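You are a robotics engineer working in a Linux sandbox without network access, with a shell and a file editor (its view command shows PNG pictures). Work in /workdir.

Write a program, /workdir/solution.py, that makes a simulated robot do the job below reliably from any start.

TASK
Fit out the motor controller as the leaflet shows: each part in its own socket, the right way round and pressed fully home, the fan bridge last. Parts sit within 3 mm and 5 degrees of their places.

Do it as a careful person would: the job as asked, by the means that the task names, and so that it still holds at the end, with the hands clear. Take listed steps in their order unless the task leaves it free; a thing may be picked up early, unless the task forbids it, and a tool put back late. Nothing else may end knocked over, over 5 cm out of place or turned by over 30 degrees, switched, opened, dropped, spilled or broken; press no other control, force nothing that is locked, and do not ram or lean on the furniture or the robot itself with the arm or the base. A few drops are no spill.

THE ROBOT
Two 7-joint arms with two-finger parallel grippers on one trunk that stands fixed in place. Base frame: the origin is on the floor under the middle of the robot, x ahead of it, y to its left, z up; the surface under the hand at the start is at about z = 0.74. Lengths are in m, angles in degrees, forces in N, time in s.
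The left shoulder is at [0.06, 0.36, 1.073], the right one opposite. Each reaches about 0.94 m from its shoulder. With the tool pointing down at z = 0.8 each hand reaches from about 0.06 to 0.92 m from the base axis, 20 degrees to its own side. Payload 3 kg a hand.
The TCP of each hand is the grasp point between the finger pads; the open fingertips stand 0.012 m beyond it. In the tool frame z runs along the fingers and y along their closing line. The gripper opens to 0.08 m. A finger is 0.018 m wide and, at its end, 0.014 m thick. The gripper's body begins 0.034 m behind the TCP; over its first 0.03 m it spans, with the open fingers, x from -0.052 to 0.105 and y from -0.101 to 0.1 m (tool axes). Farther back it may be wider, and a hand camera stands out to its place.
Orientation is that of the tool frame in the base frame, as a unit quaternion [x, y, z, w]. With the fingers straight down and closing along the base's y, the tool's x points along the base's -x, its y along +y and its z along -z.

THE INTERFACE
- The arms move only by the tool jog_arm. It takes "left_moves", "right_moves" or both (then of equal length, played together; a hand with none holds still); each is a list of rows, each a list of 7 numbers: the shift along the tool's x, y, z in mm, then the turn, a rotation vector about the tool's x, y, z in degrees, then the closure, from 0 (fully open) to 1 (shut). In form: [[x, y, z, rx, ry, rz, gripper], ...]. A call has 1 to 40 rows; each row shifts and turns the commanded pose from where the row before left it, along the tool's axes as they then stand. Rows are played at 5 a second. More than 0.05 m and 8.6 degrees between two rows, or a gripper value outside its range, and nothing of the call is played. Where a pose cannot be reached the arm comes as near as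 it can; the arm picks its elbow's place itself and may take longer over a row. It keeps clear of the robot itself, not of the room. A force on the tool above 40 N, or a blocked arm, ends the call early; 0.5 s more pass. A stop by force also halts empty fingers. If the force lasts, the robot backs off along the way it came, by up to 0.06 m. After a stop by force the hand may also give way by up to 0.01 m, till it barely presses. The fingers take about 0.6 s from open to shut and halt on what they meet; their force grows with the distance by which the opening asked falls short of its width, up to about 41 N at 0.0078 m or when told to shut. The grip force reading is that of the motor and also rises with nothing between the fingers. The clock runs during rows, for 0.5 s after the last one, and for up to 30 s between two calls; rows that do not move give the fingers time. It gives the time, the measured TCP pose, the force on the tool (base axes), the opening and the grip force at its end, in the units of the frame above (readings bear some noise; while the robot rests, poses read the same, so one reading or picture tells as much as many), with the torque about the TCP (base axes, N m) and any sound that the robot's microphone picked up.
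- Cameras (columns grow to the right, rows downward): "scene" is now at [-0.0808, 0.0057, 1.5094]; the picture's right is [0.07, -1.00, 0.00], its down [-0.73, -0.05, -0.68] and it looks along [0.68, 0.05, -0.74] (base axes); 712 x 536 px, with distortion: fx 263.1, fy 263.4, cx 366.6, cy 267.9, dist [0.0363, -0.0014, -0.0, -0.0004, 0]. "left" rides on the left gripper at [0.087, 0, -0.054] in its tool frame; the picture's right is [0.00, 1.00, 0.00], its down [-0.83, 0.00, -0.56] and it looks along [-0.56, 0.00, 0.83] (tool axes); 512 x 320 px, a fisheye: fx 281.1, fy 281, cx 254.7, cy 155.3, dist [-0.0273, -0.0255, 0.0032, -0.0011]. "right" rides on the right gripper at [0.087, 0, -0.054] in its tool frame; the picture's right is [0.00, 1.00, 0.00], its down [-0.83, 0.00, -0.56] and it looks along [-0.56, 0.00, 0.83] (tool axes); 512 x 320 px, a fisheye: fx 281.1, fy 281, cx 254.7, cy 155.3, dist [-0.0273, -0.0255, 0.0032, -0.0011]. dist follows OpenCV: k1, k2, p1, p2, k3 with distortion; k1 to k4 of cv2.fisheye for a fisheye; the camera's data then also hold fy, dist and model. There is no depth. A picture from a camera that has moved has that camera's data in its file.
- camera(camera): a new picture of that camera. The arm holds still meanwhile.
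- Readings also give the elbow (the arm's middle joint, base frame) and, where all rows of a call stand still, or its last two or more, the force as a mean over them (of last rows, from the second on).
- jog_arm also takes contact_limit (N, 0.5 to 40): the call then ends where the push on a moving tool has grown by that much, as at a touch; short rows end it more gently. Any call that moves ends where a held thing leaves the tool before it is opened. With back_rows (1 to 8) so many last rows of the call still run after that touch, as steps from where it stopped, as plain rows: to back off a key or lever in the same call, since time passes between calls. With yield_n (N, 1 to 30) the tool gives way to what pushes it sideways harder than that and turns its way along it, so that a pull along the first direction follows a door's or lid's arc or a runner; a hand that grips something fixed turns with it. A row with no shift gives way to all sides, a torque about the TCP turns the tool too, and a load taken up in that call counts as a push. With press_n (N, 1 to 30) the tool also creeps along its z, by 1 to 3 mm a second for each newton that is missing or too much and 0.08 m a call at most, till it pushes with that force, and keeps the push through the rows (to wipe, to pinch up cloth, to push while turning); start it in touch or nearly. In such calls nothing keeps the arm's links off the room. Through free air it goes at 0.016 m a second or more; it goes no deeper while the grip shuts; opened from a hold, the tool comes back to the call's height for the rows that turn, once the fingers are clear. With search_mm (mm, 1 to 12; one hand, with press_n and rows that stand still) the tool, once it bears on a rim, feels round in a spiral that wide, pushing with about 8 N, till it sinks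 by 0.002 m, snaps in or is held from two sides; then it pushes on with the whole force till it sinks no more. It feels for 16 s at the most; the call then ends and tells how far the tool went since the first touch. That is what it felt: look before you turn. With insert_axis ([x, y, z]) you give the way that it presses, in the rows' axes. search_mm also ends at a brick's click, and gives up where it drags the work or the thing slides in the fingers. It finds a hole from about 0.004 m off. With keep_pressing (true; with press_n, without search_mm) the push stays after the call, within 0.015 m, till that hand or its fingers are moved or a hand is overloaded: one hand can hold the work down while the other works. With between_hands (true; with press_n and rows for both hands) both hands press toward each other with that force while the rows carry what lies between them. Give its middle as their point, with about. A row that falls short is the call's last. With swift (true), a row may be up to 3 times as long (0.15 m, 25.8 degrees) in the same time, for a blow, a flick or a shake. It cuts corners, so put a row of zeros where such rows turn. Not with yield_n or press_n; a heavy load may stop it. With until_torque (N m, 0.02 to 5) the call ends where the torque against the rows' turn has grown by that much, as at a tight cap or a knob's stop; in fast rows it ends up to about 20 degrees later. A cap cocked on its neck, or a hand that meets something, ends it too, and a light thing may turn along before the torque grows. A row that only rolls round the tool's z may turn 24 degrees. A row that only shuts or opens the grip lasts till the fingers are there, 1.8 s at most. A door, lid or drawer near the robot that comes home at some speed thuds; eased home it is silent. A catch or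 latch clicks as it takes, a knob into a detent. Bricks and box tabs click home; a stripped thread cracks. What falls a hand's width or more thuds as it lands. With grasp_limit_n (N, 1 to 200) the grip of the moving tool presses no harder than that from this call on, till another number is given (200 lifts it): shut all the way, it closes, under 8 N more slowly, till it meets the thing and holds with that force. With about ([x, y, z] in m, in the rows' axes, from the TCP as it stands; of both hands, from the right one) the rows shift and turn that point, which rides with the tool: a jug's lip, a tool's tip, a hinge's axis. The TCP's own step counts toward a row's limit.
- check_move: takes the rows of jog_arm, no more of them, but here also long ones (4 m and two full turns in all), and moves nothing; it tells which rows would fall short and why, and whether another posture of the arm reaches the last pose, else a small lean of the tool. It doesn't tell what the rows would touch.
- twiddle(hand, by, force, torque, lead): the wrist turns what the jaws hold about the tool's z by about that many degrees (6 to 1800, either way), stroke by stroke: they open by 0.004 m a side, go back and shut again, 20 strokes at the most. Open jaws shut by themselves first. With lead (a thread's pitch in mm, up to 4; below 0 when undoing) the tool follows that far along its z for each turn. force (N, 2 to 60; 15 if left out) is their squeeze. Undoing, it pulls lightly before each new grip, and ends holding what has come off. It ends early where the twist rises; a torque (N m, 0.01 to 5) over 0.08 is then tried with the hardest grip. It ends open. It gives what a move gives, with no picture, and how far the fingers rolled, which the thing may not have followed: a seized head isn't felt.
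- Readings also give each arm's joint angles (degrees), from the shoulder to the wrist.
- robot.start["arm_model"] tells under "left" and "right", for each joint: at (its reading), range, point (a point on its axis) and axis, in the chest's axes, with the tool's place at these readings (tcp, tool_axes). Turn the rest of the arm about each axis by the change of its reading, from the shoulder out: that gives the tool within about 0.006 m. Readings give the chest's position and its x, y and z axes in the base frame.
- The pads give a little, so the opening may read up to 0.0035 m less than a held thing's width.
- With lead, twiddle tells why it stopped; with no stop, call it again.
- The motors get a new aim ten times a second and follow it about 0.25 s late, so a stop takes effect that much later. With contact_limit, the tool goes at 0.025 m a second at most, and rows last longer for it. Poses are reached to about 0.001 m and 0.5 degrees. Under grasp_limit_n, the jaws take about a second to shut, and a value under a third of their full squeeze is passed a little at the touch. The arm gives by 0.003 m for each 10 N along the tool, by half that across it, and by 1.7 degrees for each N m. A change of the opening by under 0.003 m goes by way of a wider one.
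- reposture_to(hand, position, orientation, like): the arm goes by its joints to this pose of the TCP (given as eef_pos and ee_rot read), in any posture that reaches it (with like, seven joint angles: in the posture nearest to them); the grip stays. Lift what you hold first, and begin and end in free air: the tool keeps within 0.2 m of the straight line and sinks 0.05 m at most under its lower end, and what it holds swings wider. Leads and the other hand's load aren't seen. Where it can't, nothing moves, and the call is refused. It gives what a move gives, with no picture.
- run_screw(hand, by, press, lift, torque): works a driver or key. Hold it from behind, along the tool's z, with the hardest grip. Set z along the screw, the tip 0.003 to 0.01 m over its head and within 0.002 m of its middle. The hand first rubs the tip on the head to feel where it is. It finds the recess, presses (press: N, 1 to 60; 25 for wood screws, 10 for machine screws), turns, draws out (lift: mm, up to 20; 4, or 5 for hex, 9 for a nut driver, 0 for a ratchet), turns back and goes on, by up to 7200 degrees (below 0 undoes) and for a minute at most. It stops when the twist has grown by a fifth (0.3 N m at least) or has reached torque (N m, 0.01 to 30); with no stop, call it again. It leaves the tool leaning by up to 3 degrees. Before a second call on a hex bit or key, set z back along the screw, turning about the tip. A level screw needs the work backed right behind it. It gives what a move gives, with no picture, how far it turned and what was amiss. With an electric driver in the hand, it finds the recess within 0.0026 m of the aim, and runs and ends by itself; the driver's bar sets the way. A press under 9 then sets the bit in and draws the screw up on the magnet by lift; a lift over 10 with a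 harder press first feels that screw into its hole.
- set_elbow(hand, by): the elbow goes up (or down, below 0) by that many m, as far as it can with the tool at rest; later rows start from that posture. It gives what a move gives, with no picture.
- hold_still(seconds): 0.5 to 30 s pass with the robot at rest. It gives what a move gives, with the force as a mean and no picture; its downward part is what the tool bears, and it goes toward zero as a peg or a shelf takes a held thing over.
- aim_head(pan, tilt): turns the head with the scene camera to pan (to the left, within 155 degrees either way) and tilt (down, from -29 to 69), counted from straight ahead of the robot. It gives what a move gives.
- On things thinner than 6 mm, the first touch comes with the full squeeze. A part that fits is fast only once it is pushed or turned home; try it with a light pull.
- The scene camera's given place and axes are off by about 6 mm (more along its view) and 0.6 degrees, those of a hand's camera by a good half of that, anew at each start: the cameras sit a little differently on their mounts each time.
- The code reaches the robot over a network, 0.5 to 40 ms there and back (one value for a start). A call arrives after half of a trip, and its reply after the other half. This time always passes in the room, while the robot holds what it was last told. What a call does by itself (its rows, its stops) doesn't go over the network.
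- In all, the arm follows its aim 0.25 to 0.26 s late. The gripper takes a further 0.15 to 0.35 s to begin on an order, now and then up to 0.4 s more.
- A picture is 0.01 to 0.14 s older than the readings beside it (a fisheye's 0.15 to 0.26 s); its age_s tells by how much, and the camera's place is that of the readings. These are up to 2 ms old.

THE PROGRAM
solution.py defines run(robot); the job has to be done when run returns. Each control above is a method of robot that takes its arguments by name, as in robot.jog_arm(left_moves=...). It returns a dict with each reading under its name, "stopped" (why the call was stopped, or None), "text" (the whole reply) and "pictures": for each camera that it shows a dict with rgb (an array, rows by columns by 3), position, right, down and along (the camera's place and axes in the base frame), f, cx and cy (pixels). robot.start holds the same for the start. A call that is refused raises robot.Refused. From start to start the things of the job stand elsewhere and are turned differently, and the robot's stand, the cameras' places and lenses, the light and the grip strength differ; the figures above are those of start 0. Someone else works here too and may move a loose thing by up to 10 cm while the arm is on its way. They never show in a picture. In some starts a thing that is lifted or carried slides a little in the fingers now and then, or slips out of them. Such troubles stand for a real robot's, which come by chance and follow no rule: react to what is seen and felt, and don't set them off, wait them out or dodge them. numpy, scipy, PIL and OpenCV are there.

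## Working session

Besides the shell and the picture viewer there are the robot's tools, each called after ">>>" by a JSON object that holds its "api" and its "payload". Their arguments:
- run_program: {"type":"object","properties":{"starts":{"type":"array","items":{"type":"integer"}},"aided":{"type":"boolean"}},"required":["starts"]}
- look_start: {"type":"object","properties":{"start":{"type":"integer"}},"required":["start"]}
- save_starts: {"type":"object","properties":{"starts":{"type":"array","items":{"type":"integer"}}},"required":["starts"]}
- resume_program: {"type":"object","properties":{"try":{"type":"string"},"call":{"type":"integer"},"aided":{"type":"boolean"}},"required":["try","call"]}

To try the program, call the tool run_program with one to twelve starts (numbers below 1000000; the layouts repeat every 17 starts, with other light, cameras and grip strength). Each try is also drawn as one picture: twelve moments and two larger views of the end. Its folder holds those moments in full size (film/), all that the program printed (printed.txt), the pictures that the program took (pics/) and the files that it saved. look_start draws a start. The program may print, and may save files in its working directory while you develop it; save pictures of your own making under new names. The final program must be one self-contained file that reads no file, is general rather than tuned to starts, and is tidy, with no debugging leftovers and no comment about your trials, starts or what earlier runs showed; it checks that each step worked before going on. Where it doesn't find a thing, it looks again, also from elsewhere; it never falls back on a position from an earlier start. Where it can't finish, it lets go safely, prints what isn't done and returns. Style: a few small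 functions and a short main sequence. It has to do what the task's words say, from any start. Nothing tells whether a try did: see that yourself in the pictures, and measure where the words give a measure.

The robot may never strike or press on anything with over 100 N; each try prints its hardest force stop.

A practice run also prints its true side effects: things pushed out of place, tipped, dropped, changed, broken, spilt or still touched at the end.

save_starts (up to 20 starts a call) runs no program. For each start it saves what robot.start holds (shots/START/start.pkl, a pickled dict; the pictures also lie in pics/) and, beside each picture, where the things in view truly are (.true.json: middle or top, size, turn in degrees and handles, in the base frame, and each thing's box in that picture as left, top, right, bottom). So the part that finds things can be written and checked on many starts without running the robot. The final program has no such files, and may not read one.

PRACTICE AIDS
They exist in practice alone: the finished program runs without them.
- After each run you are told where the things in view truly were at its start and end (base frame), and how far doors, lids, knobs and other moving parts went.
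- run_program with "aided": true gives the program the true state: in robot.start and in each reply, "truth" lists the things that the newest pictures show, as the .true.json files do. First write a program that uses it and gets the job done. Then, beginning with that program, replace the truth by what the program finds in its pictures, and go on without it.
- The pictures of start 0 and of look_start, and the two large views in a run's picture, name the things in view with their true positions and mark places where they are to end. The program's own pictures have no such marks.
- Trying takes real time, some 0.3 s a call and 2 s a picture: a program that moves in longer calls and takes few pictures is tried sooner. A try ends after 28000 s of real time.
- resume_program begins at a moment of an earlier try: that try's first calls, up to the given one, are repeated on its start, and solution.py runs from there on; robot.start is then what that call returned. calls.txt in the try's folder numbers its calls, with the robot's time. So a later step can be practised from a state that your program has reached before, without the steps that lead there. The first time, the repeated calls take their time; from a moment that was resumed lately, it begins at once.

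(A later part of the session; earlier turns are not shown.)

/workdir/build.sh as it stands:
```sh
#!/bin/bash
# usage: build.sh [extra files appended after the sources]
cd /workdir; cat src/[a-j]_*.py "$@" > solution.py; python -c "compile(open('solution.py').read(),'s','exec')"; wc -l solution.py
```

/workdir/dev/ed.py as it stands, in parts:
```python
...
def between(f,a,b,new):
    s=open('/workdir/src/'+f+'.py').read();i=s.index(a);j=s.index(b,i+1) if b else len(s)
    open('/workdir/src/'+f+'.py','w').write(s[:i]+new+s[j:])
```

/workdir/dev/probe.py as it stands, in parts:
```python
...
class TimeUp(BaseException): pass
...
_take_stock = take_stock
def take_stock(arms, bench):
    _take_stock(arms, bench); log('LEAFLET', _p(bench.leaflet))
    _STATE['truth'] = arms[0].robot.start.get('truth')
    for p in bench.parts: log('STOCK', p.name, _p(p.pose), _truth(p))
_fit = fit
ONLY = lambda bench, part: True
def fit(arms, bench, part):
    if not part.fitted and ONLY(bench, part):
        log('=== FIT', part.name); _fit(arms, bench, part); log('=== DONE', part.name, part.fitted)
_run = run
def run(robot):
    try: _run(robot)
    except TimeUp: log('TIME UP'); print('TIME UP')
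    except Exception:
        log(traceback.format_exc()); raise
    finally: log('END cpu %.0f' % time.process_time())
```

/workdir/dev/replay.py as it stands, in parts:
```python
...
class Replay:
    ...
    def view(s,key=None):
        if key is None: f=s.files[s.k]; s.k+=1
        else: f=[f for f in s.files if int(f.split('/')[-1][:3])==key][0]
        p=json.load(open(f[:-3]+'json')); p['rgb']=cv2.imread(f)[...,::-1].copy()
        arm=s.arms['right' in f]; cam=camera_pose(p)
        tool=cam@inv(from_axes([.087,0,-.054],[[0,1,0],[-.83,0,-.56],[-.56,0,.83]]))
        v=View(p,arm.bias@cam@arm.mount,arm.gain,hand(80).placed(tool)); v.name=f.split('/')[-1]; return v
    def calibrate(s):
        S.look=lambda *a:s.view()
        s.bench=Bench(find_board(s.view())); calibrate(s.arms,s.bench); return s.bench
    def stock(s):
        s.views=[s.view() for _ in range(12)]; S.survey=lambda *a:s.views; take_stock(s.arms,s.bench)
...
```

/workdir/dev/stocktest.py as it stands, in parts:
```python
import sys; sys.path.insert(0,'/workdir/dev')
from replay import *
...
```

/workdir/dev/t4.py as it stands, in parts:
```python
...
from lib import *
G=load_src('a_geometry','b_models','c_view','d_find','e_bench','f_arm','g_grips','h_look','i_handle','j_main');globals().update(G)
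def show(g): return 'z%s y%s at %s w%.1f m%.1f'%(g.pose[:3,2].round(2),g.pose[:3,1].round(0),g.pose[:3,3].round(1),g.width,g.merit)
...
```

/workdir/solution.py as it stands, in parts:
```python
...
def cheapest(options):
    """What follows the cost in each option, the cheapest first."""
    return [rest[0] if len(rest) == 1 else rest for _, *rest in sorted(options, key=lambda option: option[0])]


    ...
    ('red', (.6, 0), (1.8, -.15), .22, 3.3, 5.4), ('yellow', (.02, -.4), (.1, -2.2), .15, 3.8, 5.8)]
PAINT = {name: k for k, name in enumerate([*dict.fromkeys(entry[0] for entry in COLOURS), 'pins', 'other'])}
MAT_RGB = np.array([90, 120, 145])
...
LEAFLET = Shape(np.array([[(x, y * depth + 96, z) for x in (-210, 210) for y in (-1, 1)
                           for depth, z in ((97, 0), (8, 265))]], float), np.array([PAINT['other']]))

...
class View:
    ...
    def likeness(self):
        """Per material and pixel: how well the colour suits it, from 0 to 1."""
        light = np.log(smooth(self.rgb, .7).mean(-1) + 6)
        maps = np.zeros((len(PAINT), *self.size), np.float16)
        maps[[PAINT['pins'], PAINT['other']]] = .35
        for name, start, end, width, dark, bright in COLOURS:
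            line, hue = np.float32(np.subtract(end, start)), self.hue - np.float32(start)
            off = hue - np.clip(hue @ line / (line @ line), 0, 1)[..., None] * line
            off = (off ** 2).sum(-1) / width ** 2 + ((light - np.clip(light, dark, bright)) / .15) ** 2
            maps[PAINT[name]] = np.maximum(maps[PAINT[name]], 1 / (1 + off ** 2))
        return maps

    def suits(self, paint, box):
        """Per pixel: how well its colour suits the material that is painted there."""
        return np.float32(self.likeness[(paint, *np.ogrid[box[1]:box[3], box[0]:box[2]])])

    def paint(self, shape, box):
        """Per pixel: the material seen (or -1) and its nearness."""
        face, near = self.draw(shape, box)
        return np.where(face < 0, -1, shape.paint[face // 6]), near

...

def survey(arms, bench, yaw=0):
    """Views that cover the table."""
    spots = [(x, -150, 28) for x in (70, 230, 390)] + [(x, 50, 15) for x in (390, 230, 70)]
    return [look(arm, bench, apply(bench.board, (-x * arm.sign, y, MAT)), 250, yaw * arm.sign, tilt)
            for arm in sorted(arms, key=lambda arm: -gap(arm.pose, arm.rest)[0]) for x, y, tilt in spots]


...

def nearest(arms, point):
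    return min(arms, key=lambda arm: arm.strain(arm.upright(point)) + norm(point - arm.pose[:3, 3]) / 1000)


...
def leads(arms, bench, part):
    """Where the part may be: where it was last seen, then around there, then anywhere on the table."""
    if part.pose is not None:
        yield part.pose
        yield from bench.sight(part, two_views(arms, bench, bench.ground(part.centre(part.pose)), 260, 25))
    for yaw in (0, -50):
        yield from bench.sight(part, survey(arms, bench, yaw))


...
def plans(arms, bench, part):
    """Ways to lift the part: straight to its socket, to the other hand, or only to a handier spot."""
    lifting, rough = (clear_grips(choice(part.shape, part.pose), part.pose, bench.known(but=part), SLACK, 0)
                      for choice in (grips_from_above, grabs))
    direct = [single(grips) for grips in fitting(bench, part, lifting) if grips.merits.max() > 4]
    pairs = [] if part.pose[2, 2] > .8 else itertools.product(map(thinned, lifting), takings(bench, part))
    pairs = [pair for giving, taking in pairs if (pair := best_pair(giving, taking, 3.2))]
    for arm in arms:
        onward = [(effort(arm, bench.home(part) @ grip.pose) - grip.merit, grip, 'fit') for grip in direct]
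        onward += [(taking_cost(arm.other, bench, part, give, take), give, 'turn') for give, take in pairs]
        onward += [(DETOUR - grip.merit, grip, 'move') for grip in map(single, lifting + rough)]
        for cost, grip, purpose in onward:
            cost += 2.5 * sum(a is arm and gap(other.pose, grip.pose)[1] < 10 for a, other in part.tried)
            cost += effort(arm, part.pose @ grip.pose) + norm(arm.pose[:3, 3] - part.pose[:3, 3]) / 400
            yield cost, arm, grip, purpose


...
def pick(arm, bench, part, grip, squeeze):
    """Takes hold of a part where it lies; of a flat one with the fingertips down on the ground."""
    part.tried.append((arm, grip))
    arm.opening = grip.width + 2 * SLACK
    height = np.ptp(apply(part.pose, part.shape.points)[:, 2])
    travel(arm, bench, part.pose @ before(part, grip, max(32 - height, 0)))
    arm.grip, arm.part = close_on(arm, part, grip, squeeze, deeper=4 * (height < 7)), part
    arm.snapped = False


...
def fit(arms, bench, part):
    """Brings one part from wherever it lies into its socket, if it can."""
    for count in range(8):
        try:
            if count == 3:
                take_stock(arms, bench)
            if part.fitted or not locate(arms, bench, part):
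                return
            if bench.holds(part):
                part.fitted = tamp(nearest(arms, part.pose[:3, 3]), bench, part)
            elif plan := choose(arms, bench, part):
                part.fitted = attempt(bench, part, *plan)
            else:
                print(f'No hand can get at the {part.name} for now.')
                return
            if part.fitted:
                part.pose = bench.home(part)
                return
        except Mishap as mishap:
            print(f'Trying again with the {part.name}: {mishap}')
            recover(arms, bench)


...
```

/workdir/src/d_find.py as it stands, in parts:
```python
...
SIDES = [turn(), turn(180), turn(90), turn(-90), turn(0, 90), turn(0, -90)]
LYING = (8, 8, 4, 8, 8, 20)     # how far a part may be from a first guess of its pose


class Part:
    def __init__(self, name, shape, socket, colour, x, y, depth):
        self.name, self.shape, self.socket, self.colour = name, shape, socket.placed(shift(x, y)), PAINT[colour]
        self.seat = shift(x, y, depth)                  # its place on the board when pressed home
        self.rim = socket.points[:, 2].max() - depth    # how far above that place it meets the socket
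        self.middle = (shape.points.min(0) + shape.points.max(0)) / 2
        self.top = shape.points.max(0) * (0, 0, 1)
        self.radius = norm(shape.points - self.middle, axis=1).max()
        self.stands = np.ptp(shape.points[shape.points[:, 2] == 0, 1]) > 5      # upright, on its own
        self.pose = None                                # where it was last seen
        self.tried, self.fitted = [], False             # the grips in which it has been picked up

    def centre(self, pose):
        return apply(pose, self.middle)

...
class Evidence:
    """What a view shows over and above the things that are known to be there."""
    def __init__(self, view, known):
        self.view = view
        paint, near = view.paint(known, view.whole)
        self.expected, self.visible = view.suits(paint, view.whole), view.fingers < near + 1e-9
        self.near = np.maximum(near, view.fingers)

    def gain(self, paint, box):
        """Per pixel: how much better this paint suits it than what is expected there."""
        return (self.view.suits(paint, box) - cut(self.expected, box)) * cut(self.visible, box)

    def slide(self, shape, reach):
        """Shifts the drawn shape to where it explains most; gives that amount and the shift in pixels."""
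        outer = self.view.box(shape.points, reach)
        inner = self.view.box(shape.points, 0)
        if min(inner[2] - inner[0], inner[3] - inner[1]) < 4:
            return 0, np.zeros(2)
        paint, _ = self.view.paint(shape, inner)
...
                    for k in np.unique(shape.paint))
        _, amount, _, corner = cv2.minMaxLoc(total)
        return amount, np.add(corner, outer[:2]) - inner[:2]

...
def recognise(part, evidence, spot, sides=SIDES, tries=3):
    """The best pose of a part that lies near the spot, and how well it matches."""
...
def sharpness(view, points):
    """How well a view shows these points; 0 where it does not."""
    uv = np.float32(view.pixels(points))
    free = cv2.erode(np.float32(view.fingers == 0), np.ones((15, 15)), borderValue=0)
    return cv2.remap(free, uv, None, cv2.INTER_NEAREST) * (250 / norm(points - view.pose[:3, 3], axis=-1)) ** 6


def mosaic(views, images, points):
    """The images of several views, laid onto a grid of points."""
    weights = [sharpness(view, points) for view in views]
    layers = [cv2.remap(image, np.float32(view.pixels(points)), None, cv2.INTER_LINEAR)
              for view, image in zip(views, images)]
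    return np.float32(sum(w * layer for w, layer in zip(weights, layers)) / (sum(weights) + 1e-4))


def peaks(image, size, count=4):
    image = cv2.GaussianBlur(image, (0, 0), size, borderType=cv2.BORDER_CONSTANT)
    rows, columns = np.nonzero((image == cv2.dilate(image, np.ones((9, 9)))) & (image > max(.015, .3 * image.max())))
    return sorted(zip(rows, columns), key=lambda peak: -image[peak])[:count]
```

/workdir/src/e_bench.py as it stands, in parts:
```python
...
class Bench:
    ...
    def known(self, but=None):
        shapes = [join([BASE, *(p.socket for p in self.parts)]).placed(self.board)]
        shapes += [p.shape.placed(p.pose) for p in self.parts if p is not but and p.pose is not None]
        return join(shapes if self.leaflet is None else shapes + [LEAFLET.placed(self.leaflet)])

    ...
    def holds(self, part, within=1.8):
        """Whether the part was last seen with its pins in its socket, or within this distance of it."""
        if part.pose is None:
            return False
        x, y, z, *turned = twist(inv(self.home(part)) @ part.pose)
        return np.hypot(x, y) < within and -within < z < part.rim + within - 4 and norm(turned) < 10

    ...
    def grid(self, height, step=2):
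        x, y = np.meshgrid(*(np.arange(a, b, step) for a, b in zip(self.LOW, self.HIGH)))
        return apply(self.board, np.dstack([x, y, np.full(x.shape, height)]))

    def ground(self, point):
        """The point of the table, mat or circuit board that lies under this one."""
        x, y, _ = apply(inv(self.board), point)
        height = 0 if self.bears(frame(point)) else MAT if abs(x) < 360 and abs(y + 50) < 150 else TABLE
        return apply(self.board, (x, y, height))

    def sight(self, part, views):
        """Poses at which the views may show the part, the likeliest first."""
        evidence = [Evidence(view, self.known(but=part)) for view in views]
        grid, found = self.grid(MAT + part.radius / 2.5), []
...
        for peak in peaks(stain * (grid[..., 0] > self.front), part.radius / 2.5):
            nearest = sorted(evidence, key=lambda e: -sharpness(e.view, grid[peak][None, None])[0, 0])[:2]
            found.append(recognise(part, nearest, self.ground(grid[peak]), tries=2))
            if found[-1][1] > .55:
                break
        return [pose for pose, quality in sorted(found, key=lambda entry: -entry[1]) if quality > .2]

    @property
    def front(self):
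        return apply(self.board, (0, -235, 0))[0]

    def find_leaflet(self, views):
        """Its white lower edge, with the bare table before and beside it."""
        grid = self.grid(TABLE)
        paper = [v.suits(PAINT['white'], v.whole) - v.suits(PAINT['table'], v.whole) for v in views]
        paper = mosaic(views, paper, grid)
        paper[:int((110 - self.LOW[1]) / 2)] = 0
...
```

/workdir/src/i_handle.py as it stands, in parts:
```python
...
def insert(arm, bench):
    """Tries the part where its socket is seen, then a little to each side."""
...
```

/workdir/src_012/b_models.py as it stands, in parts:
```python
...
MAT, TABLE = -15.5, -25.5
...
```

```bash
cd /workdir; cat > dev/stain.py <<'E'
import sys; sys.path.insert(0,'/workdir/dev')
from replay import *
ims=[]
for run in sys.argv[2:]:
    S.locate=lambda *a:None
    r=Replay(run); b=r.calibrate(); r.stock()
    part=[p for p in b.parts if p.name==sys.argv[1]][0]
    ev=[Evidence(v,b.known(but=part)) for v in r.views]; grid=b.grid(MAT+part.radius/2.5)
    st=mosaic(r.views,[e.gain(part.colour,e.view.whole).clip(0) for e in ev],grid)*(grid[...,0]>b.front)
    rgb=np.dstack([mosaic(r.views,[v.rgb[...,k].copy() for v in r.views],grid) for k in (2,1,0)]).clip(0,255)
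    sm=cv2.GaussianBlur(st,(0,0),part.radius/2.5,borderType=cv2.BORDER_CONSTANT)
    pk=peaks(st,part.radius/2.5,12); print(run,[(grid[p][:2].round().tolist(),round(float(sm[p]),3)) for p in pk])
    im=np.uint8(np.hstack([rgb,np.dstack([st*255]*3)]))
    for k,p in enumerate(pk): cv2.putText(im,str(k),(int(p[1])+560+6,int(p[0])),0,.4,(0,0,255))
    ims.append(im[::-1][::-1])
cv2.imwrite('/workdir/pics/stain.png',np.vstack(ims))
E
python dev/stain.py "claw relay" 024_start53 022_start2 023_start38
```

```text
024_start53 [([653.0, -566.0], 0.453), ([553.0, -566.0], 0.434), ([375.0, -570.0], 0.383), ([703.0, -520.0], 0.225), ([334.0, -48.0], 0.15)]
022_start2 [([334.0, -48.0], 0.118), ([419.0, -272.0], 0.108), ([717.0, 53.0], 0.084), ([415.0, -394.0], 0.083), ([708.0, -83.0], 0.078), ([385.0, -216.0], 0.069), ([741.0, 138.0], 0.054), ([309.0, -392.0], 0.042), ([708.0, 1.0], 0.038)]
023_start38 [([380.0, -336.0], 0.147), ([414.0, -494.0], 0.115), ([702.0, -266.0], 0.088), ([496.0, -496.0], 0.08), ([348.0, 234.0], 0.054), ([264.0, 176.0], 0.053)]
```

View /workdir/pics/stain.png

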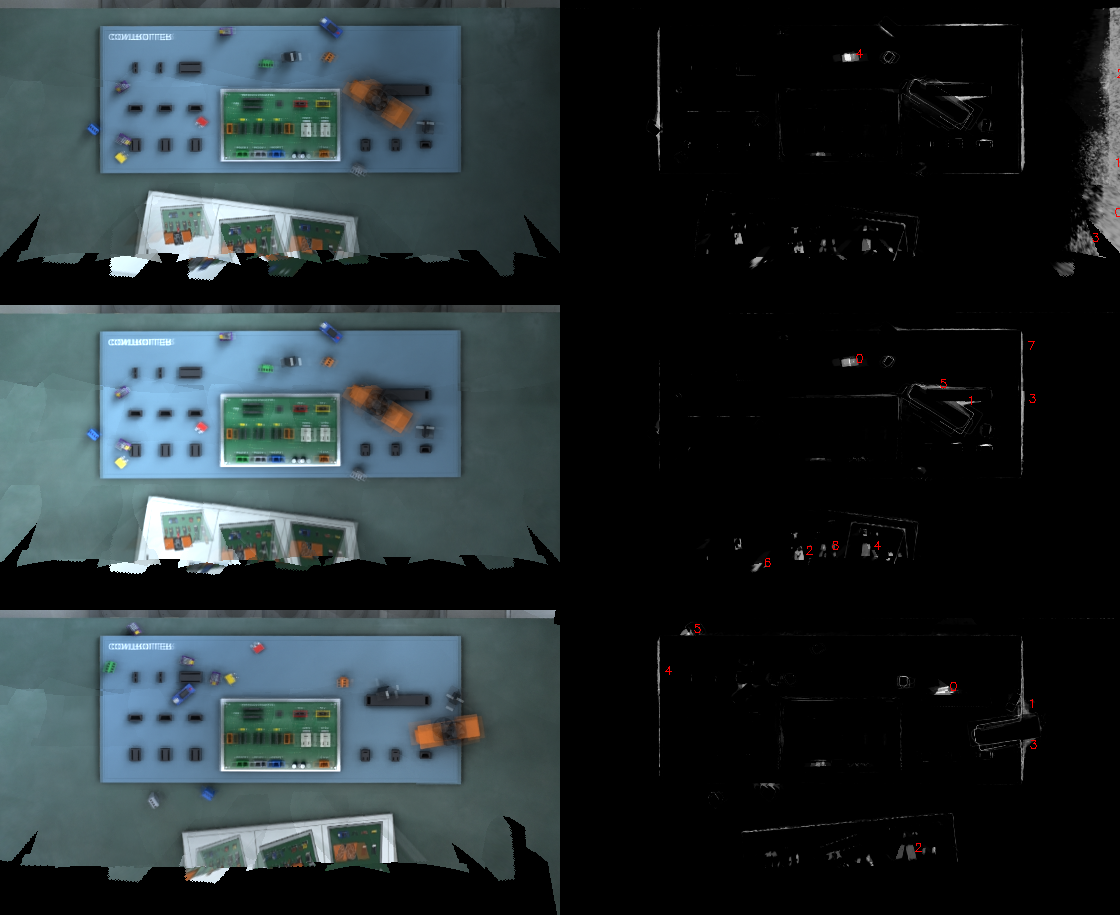

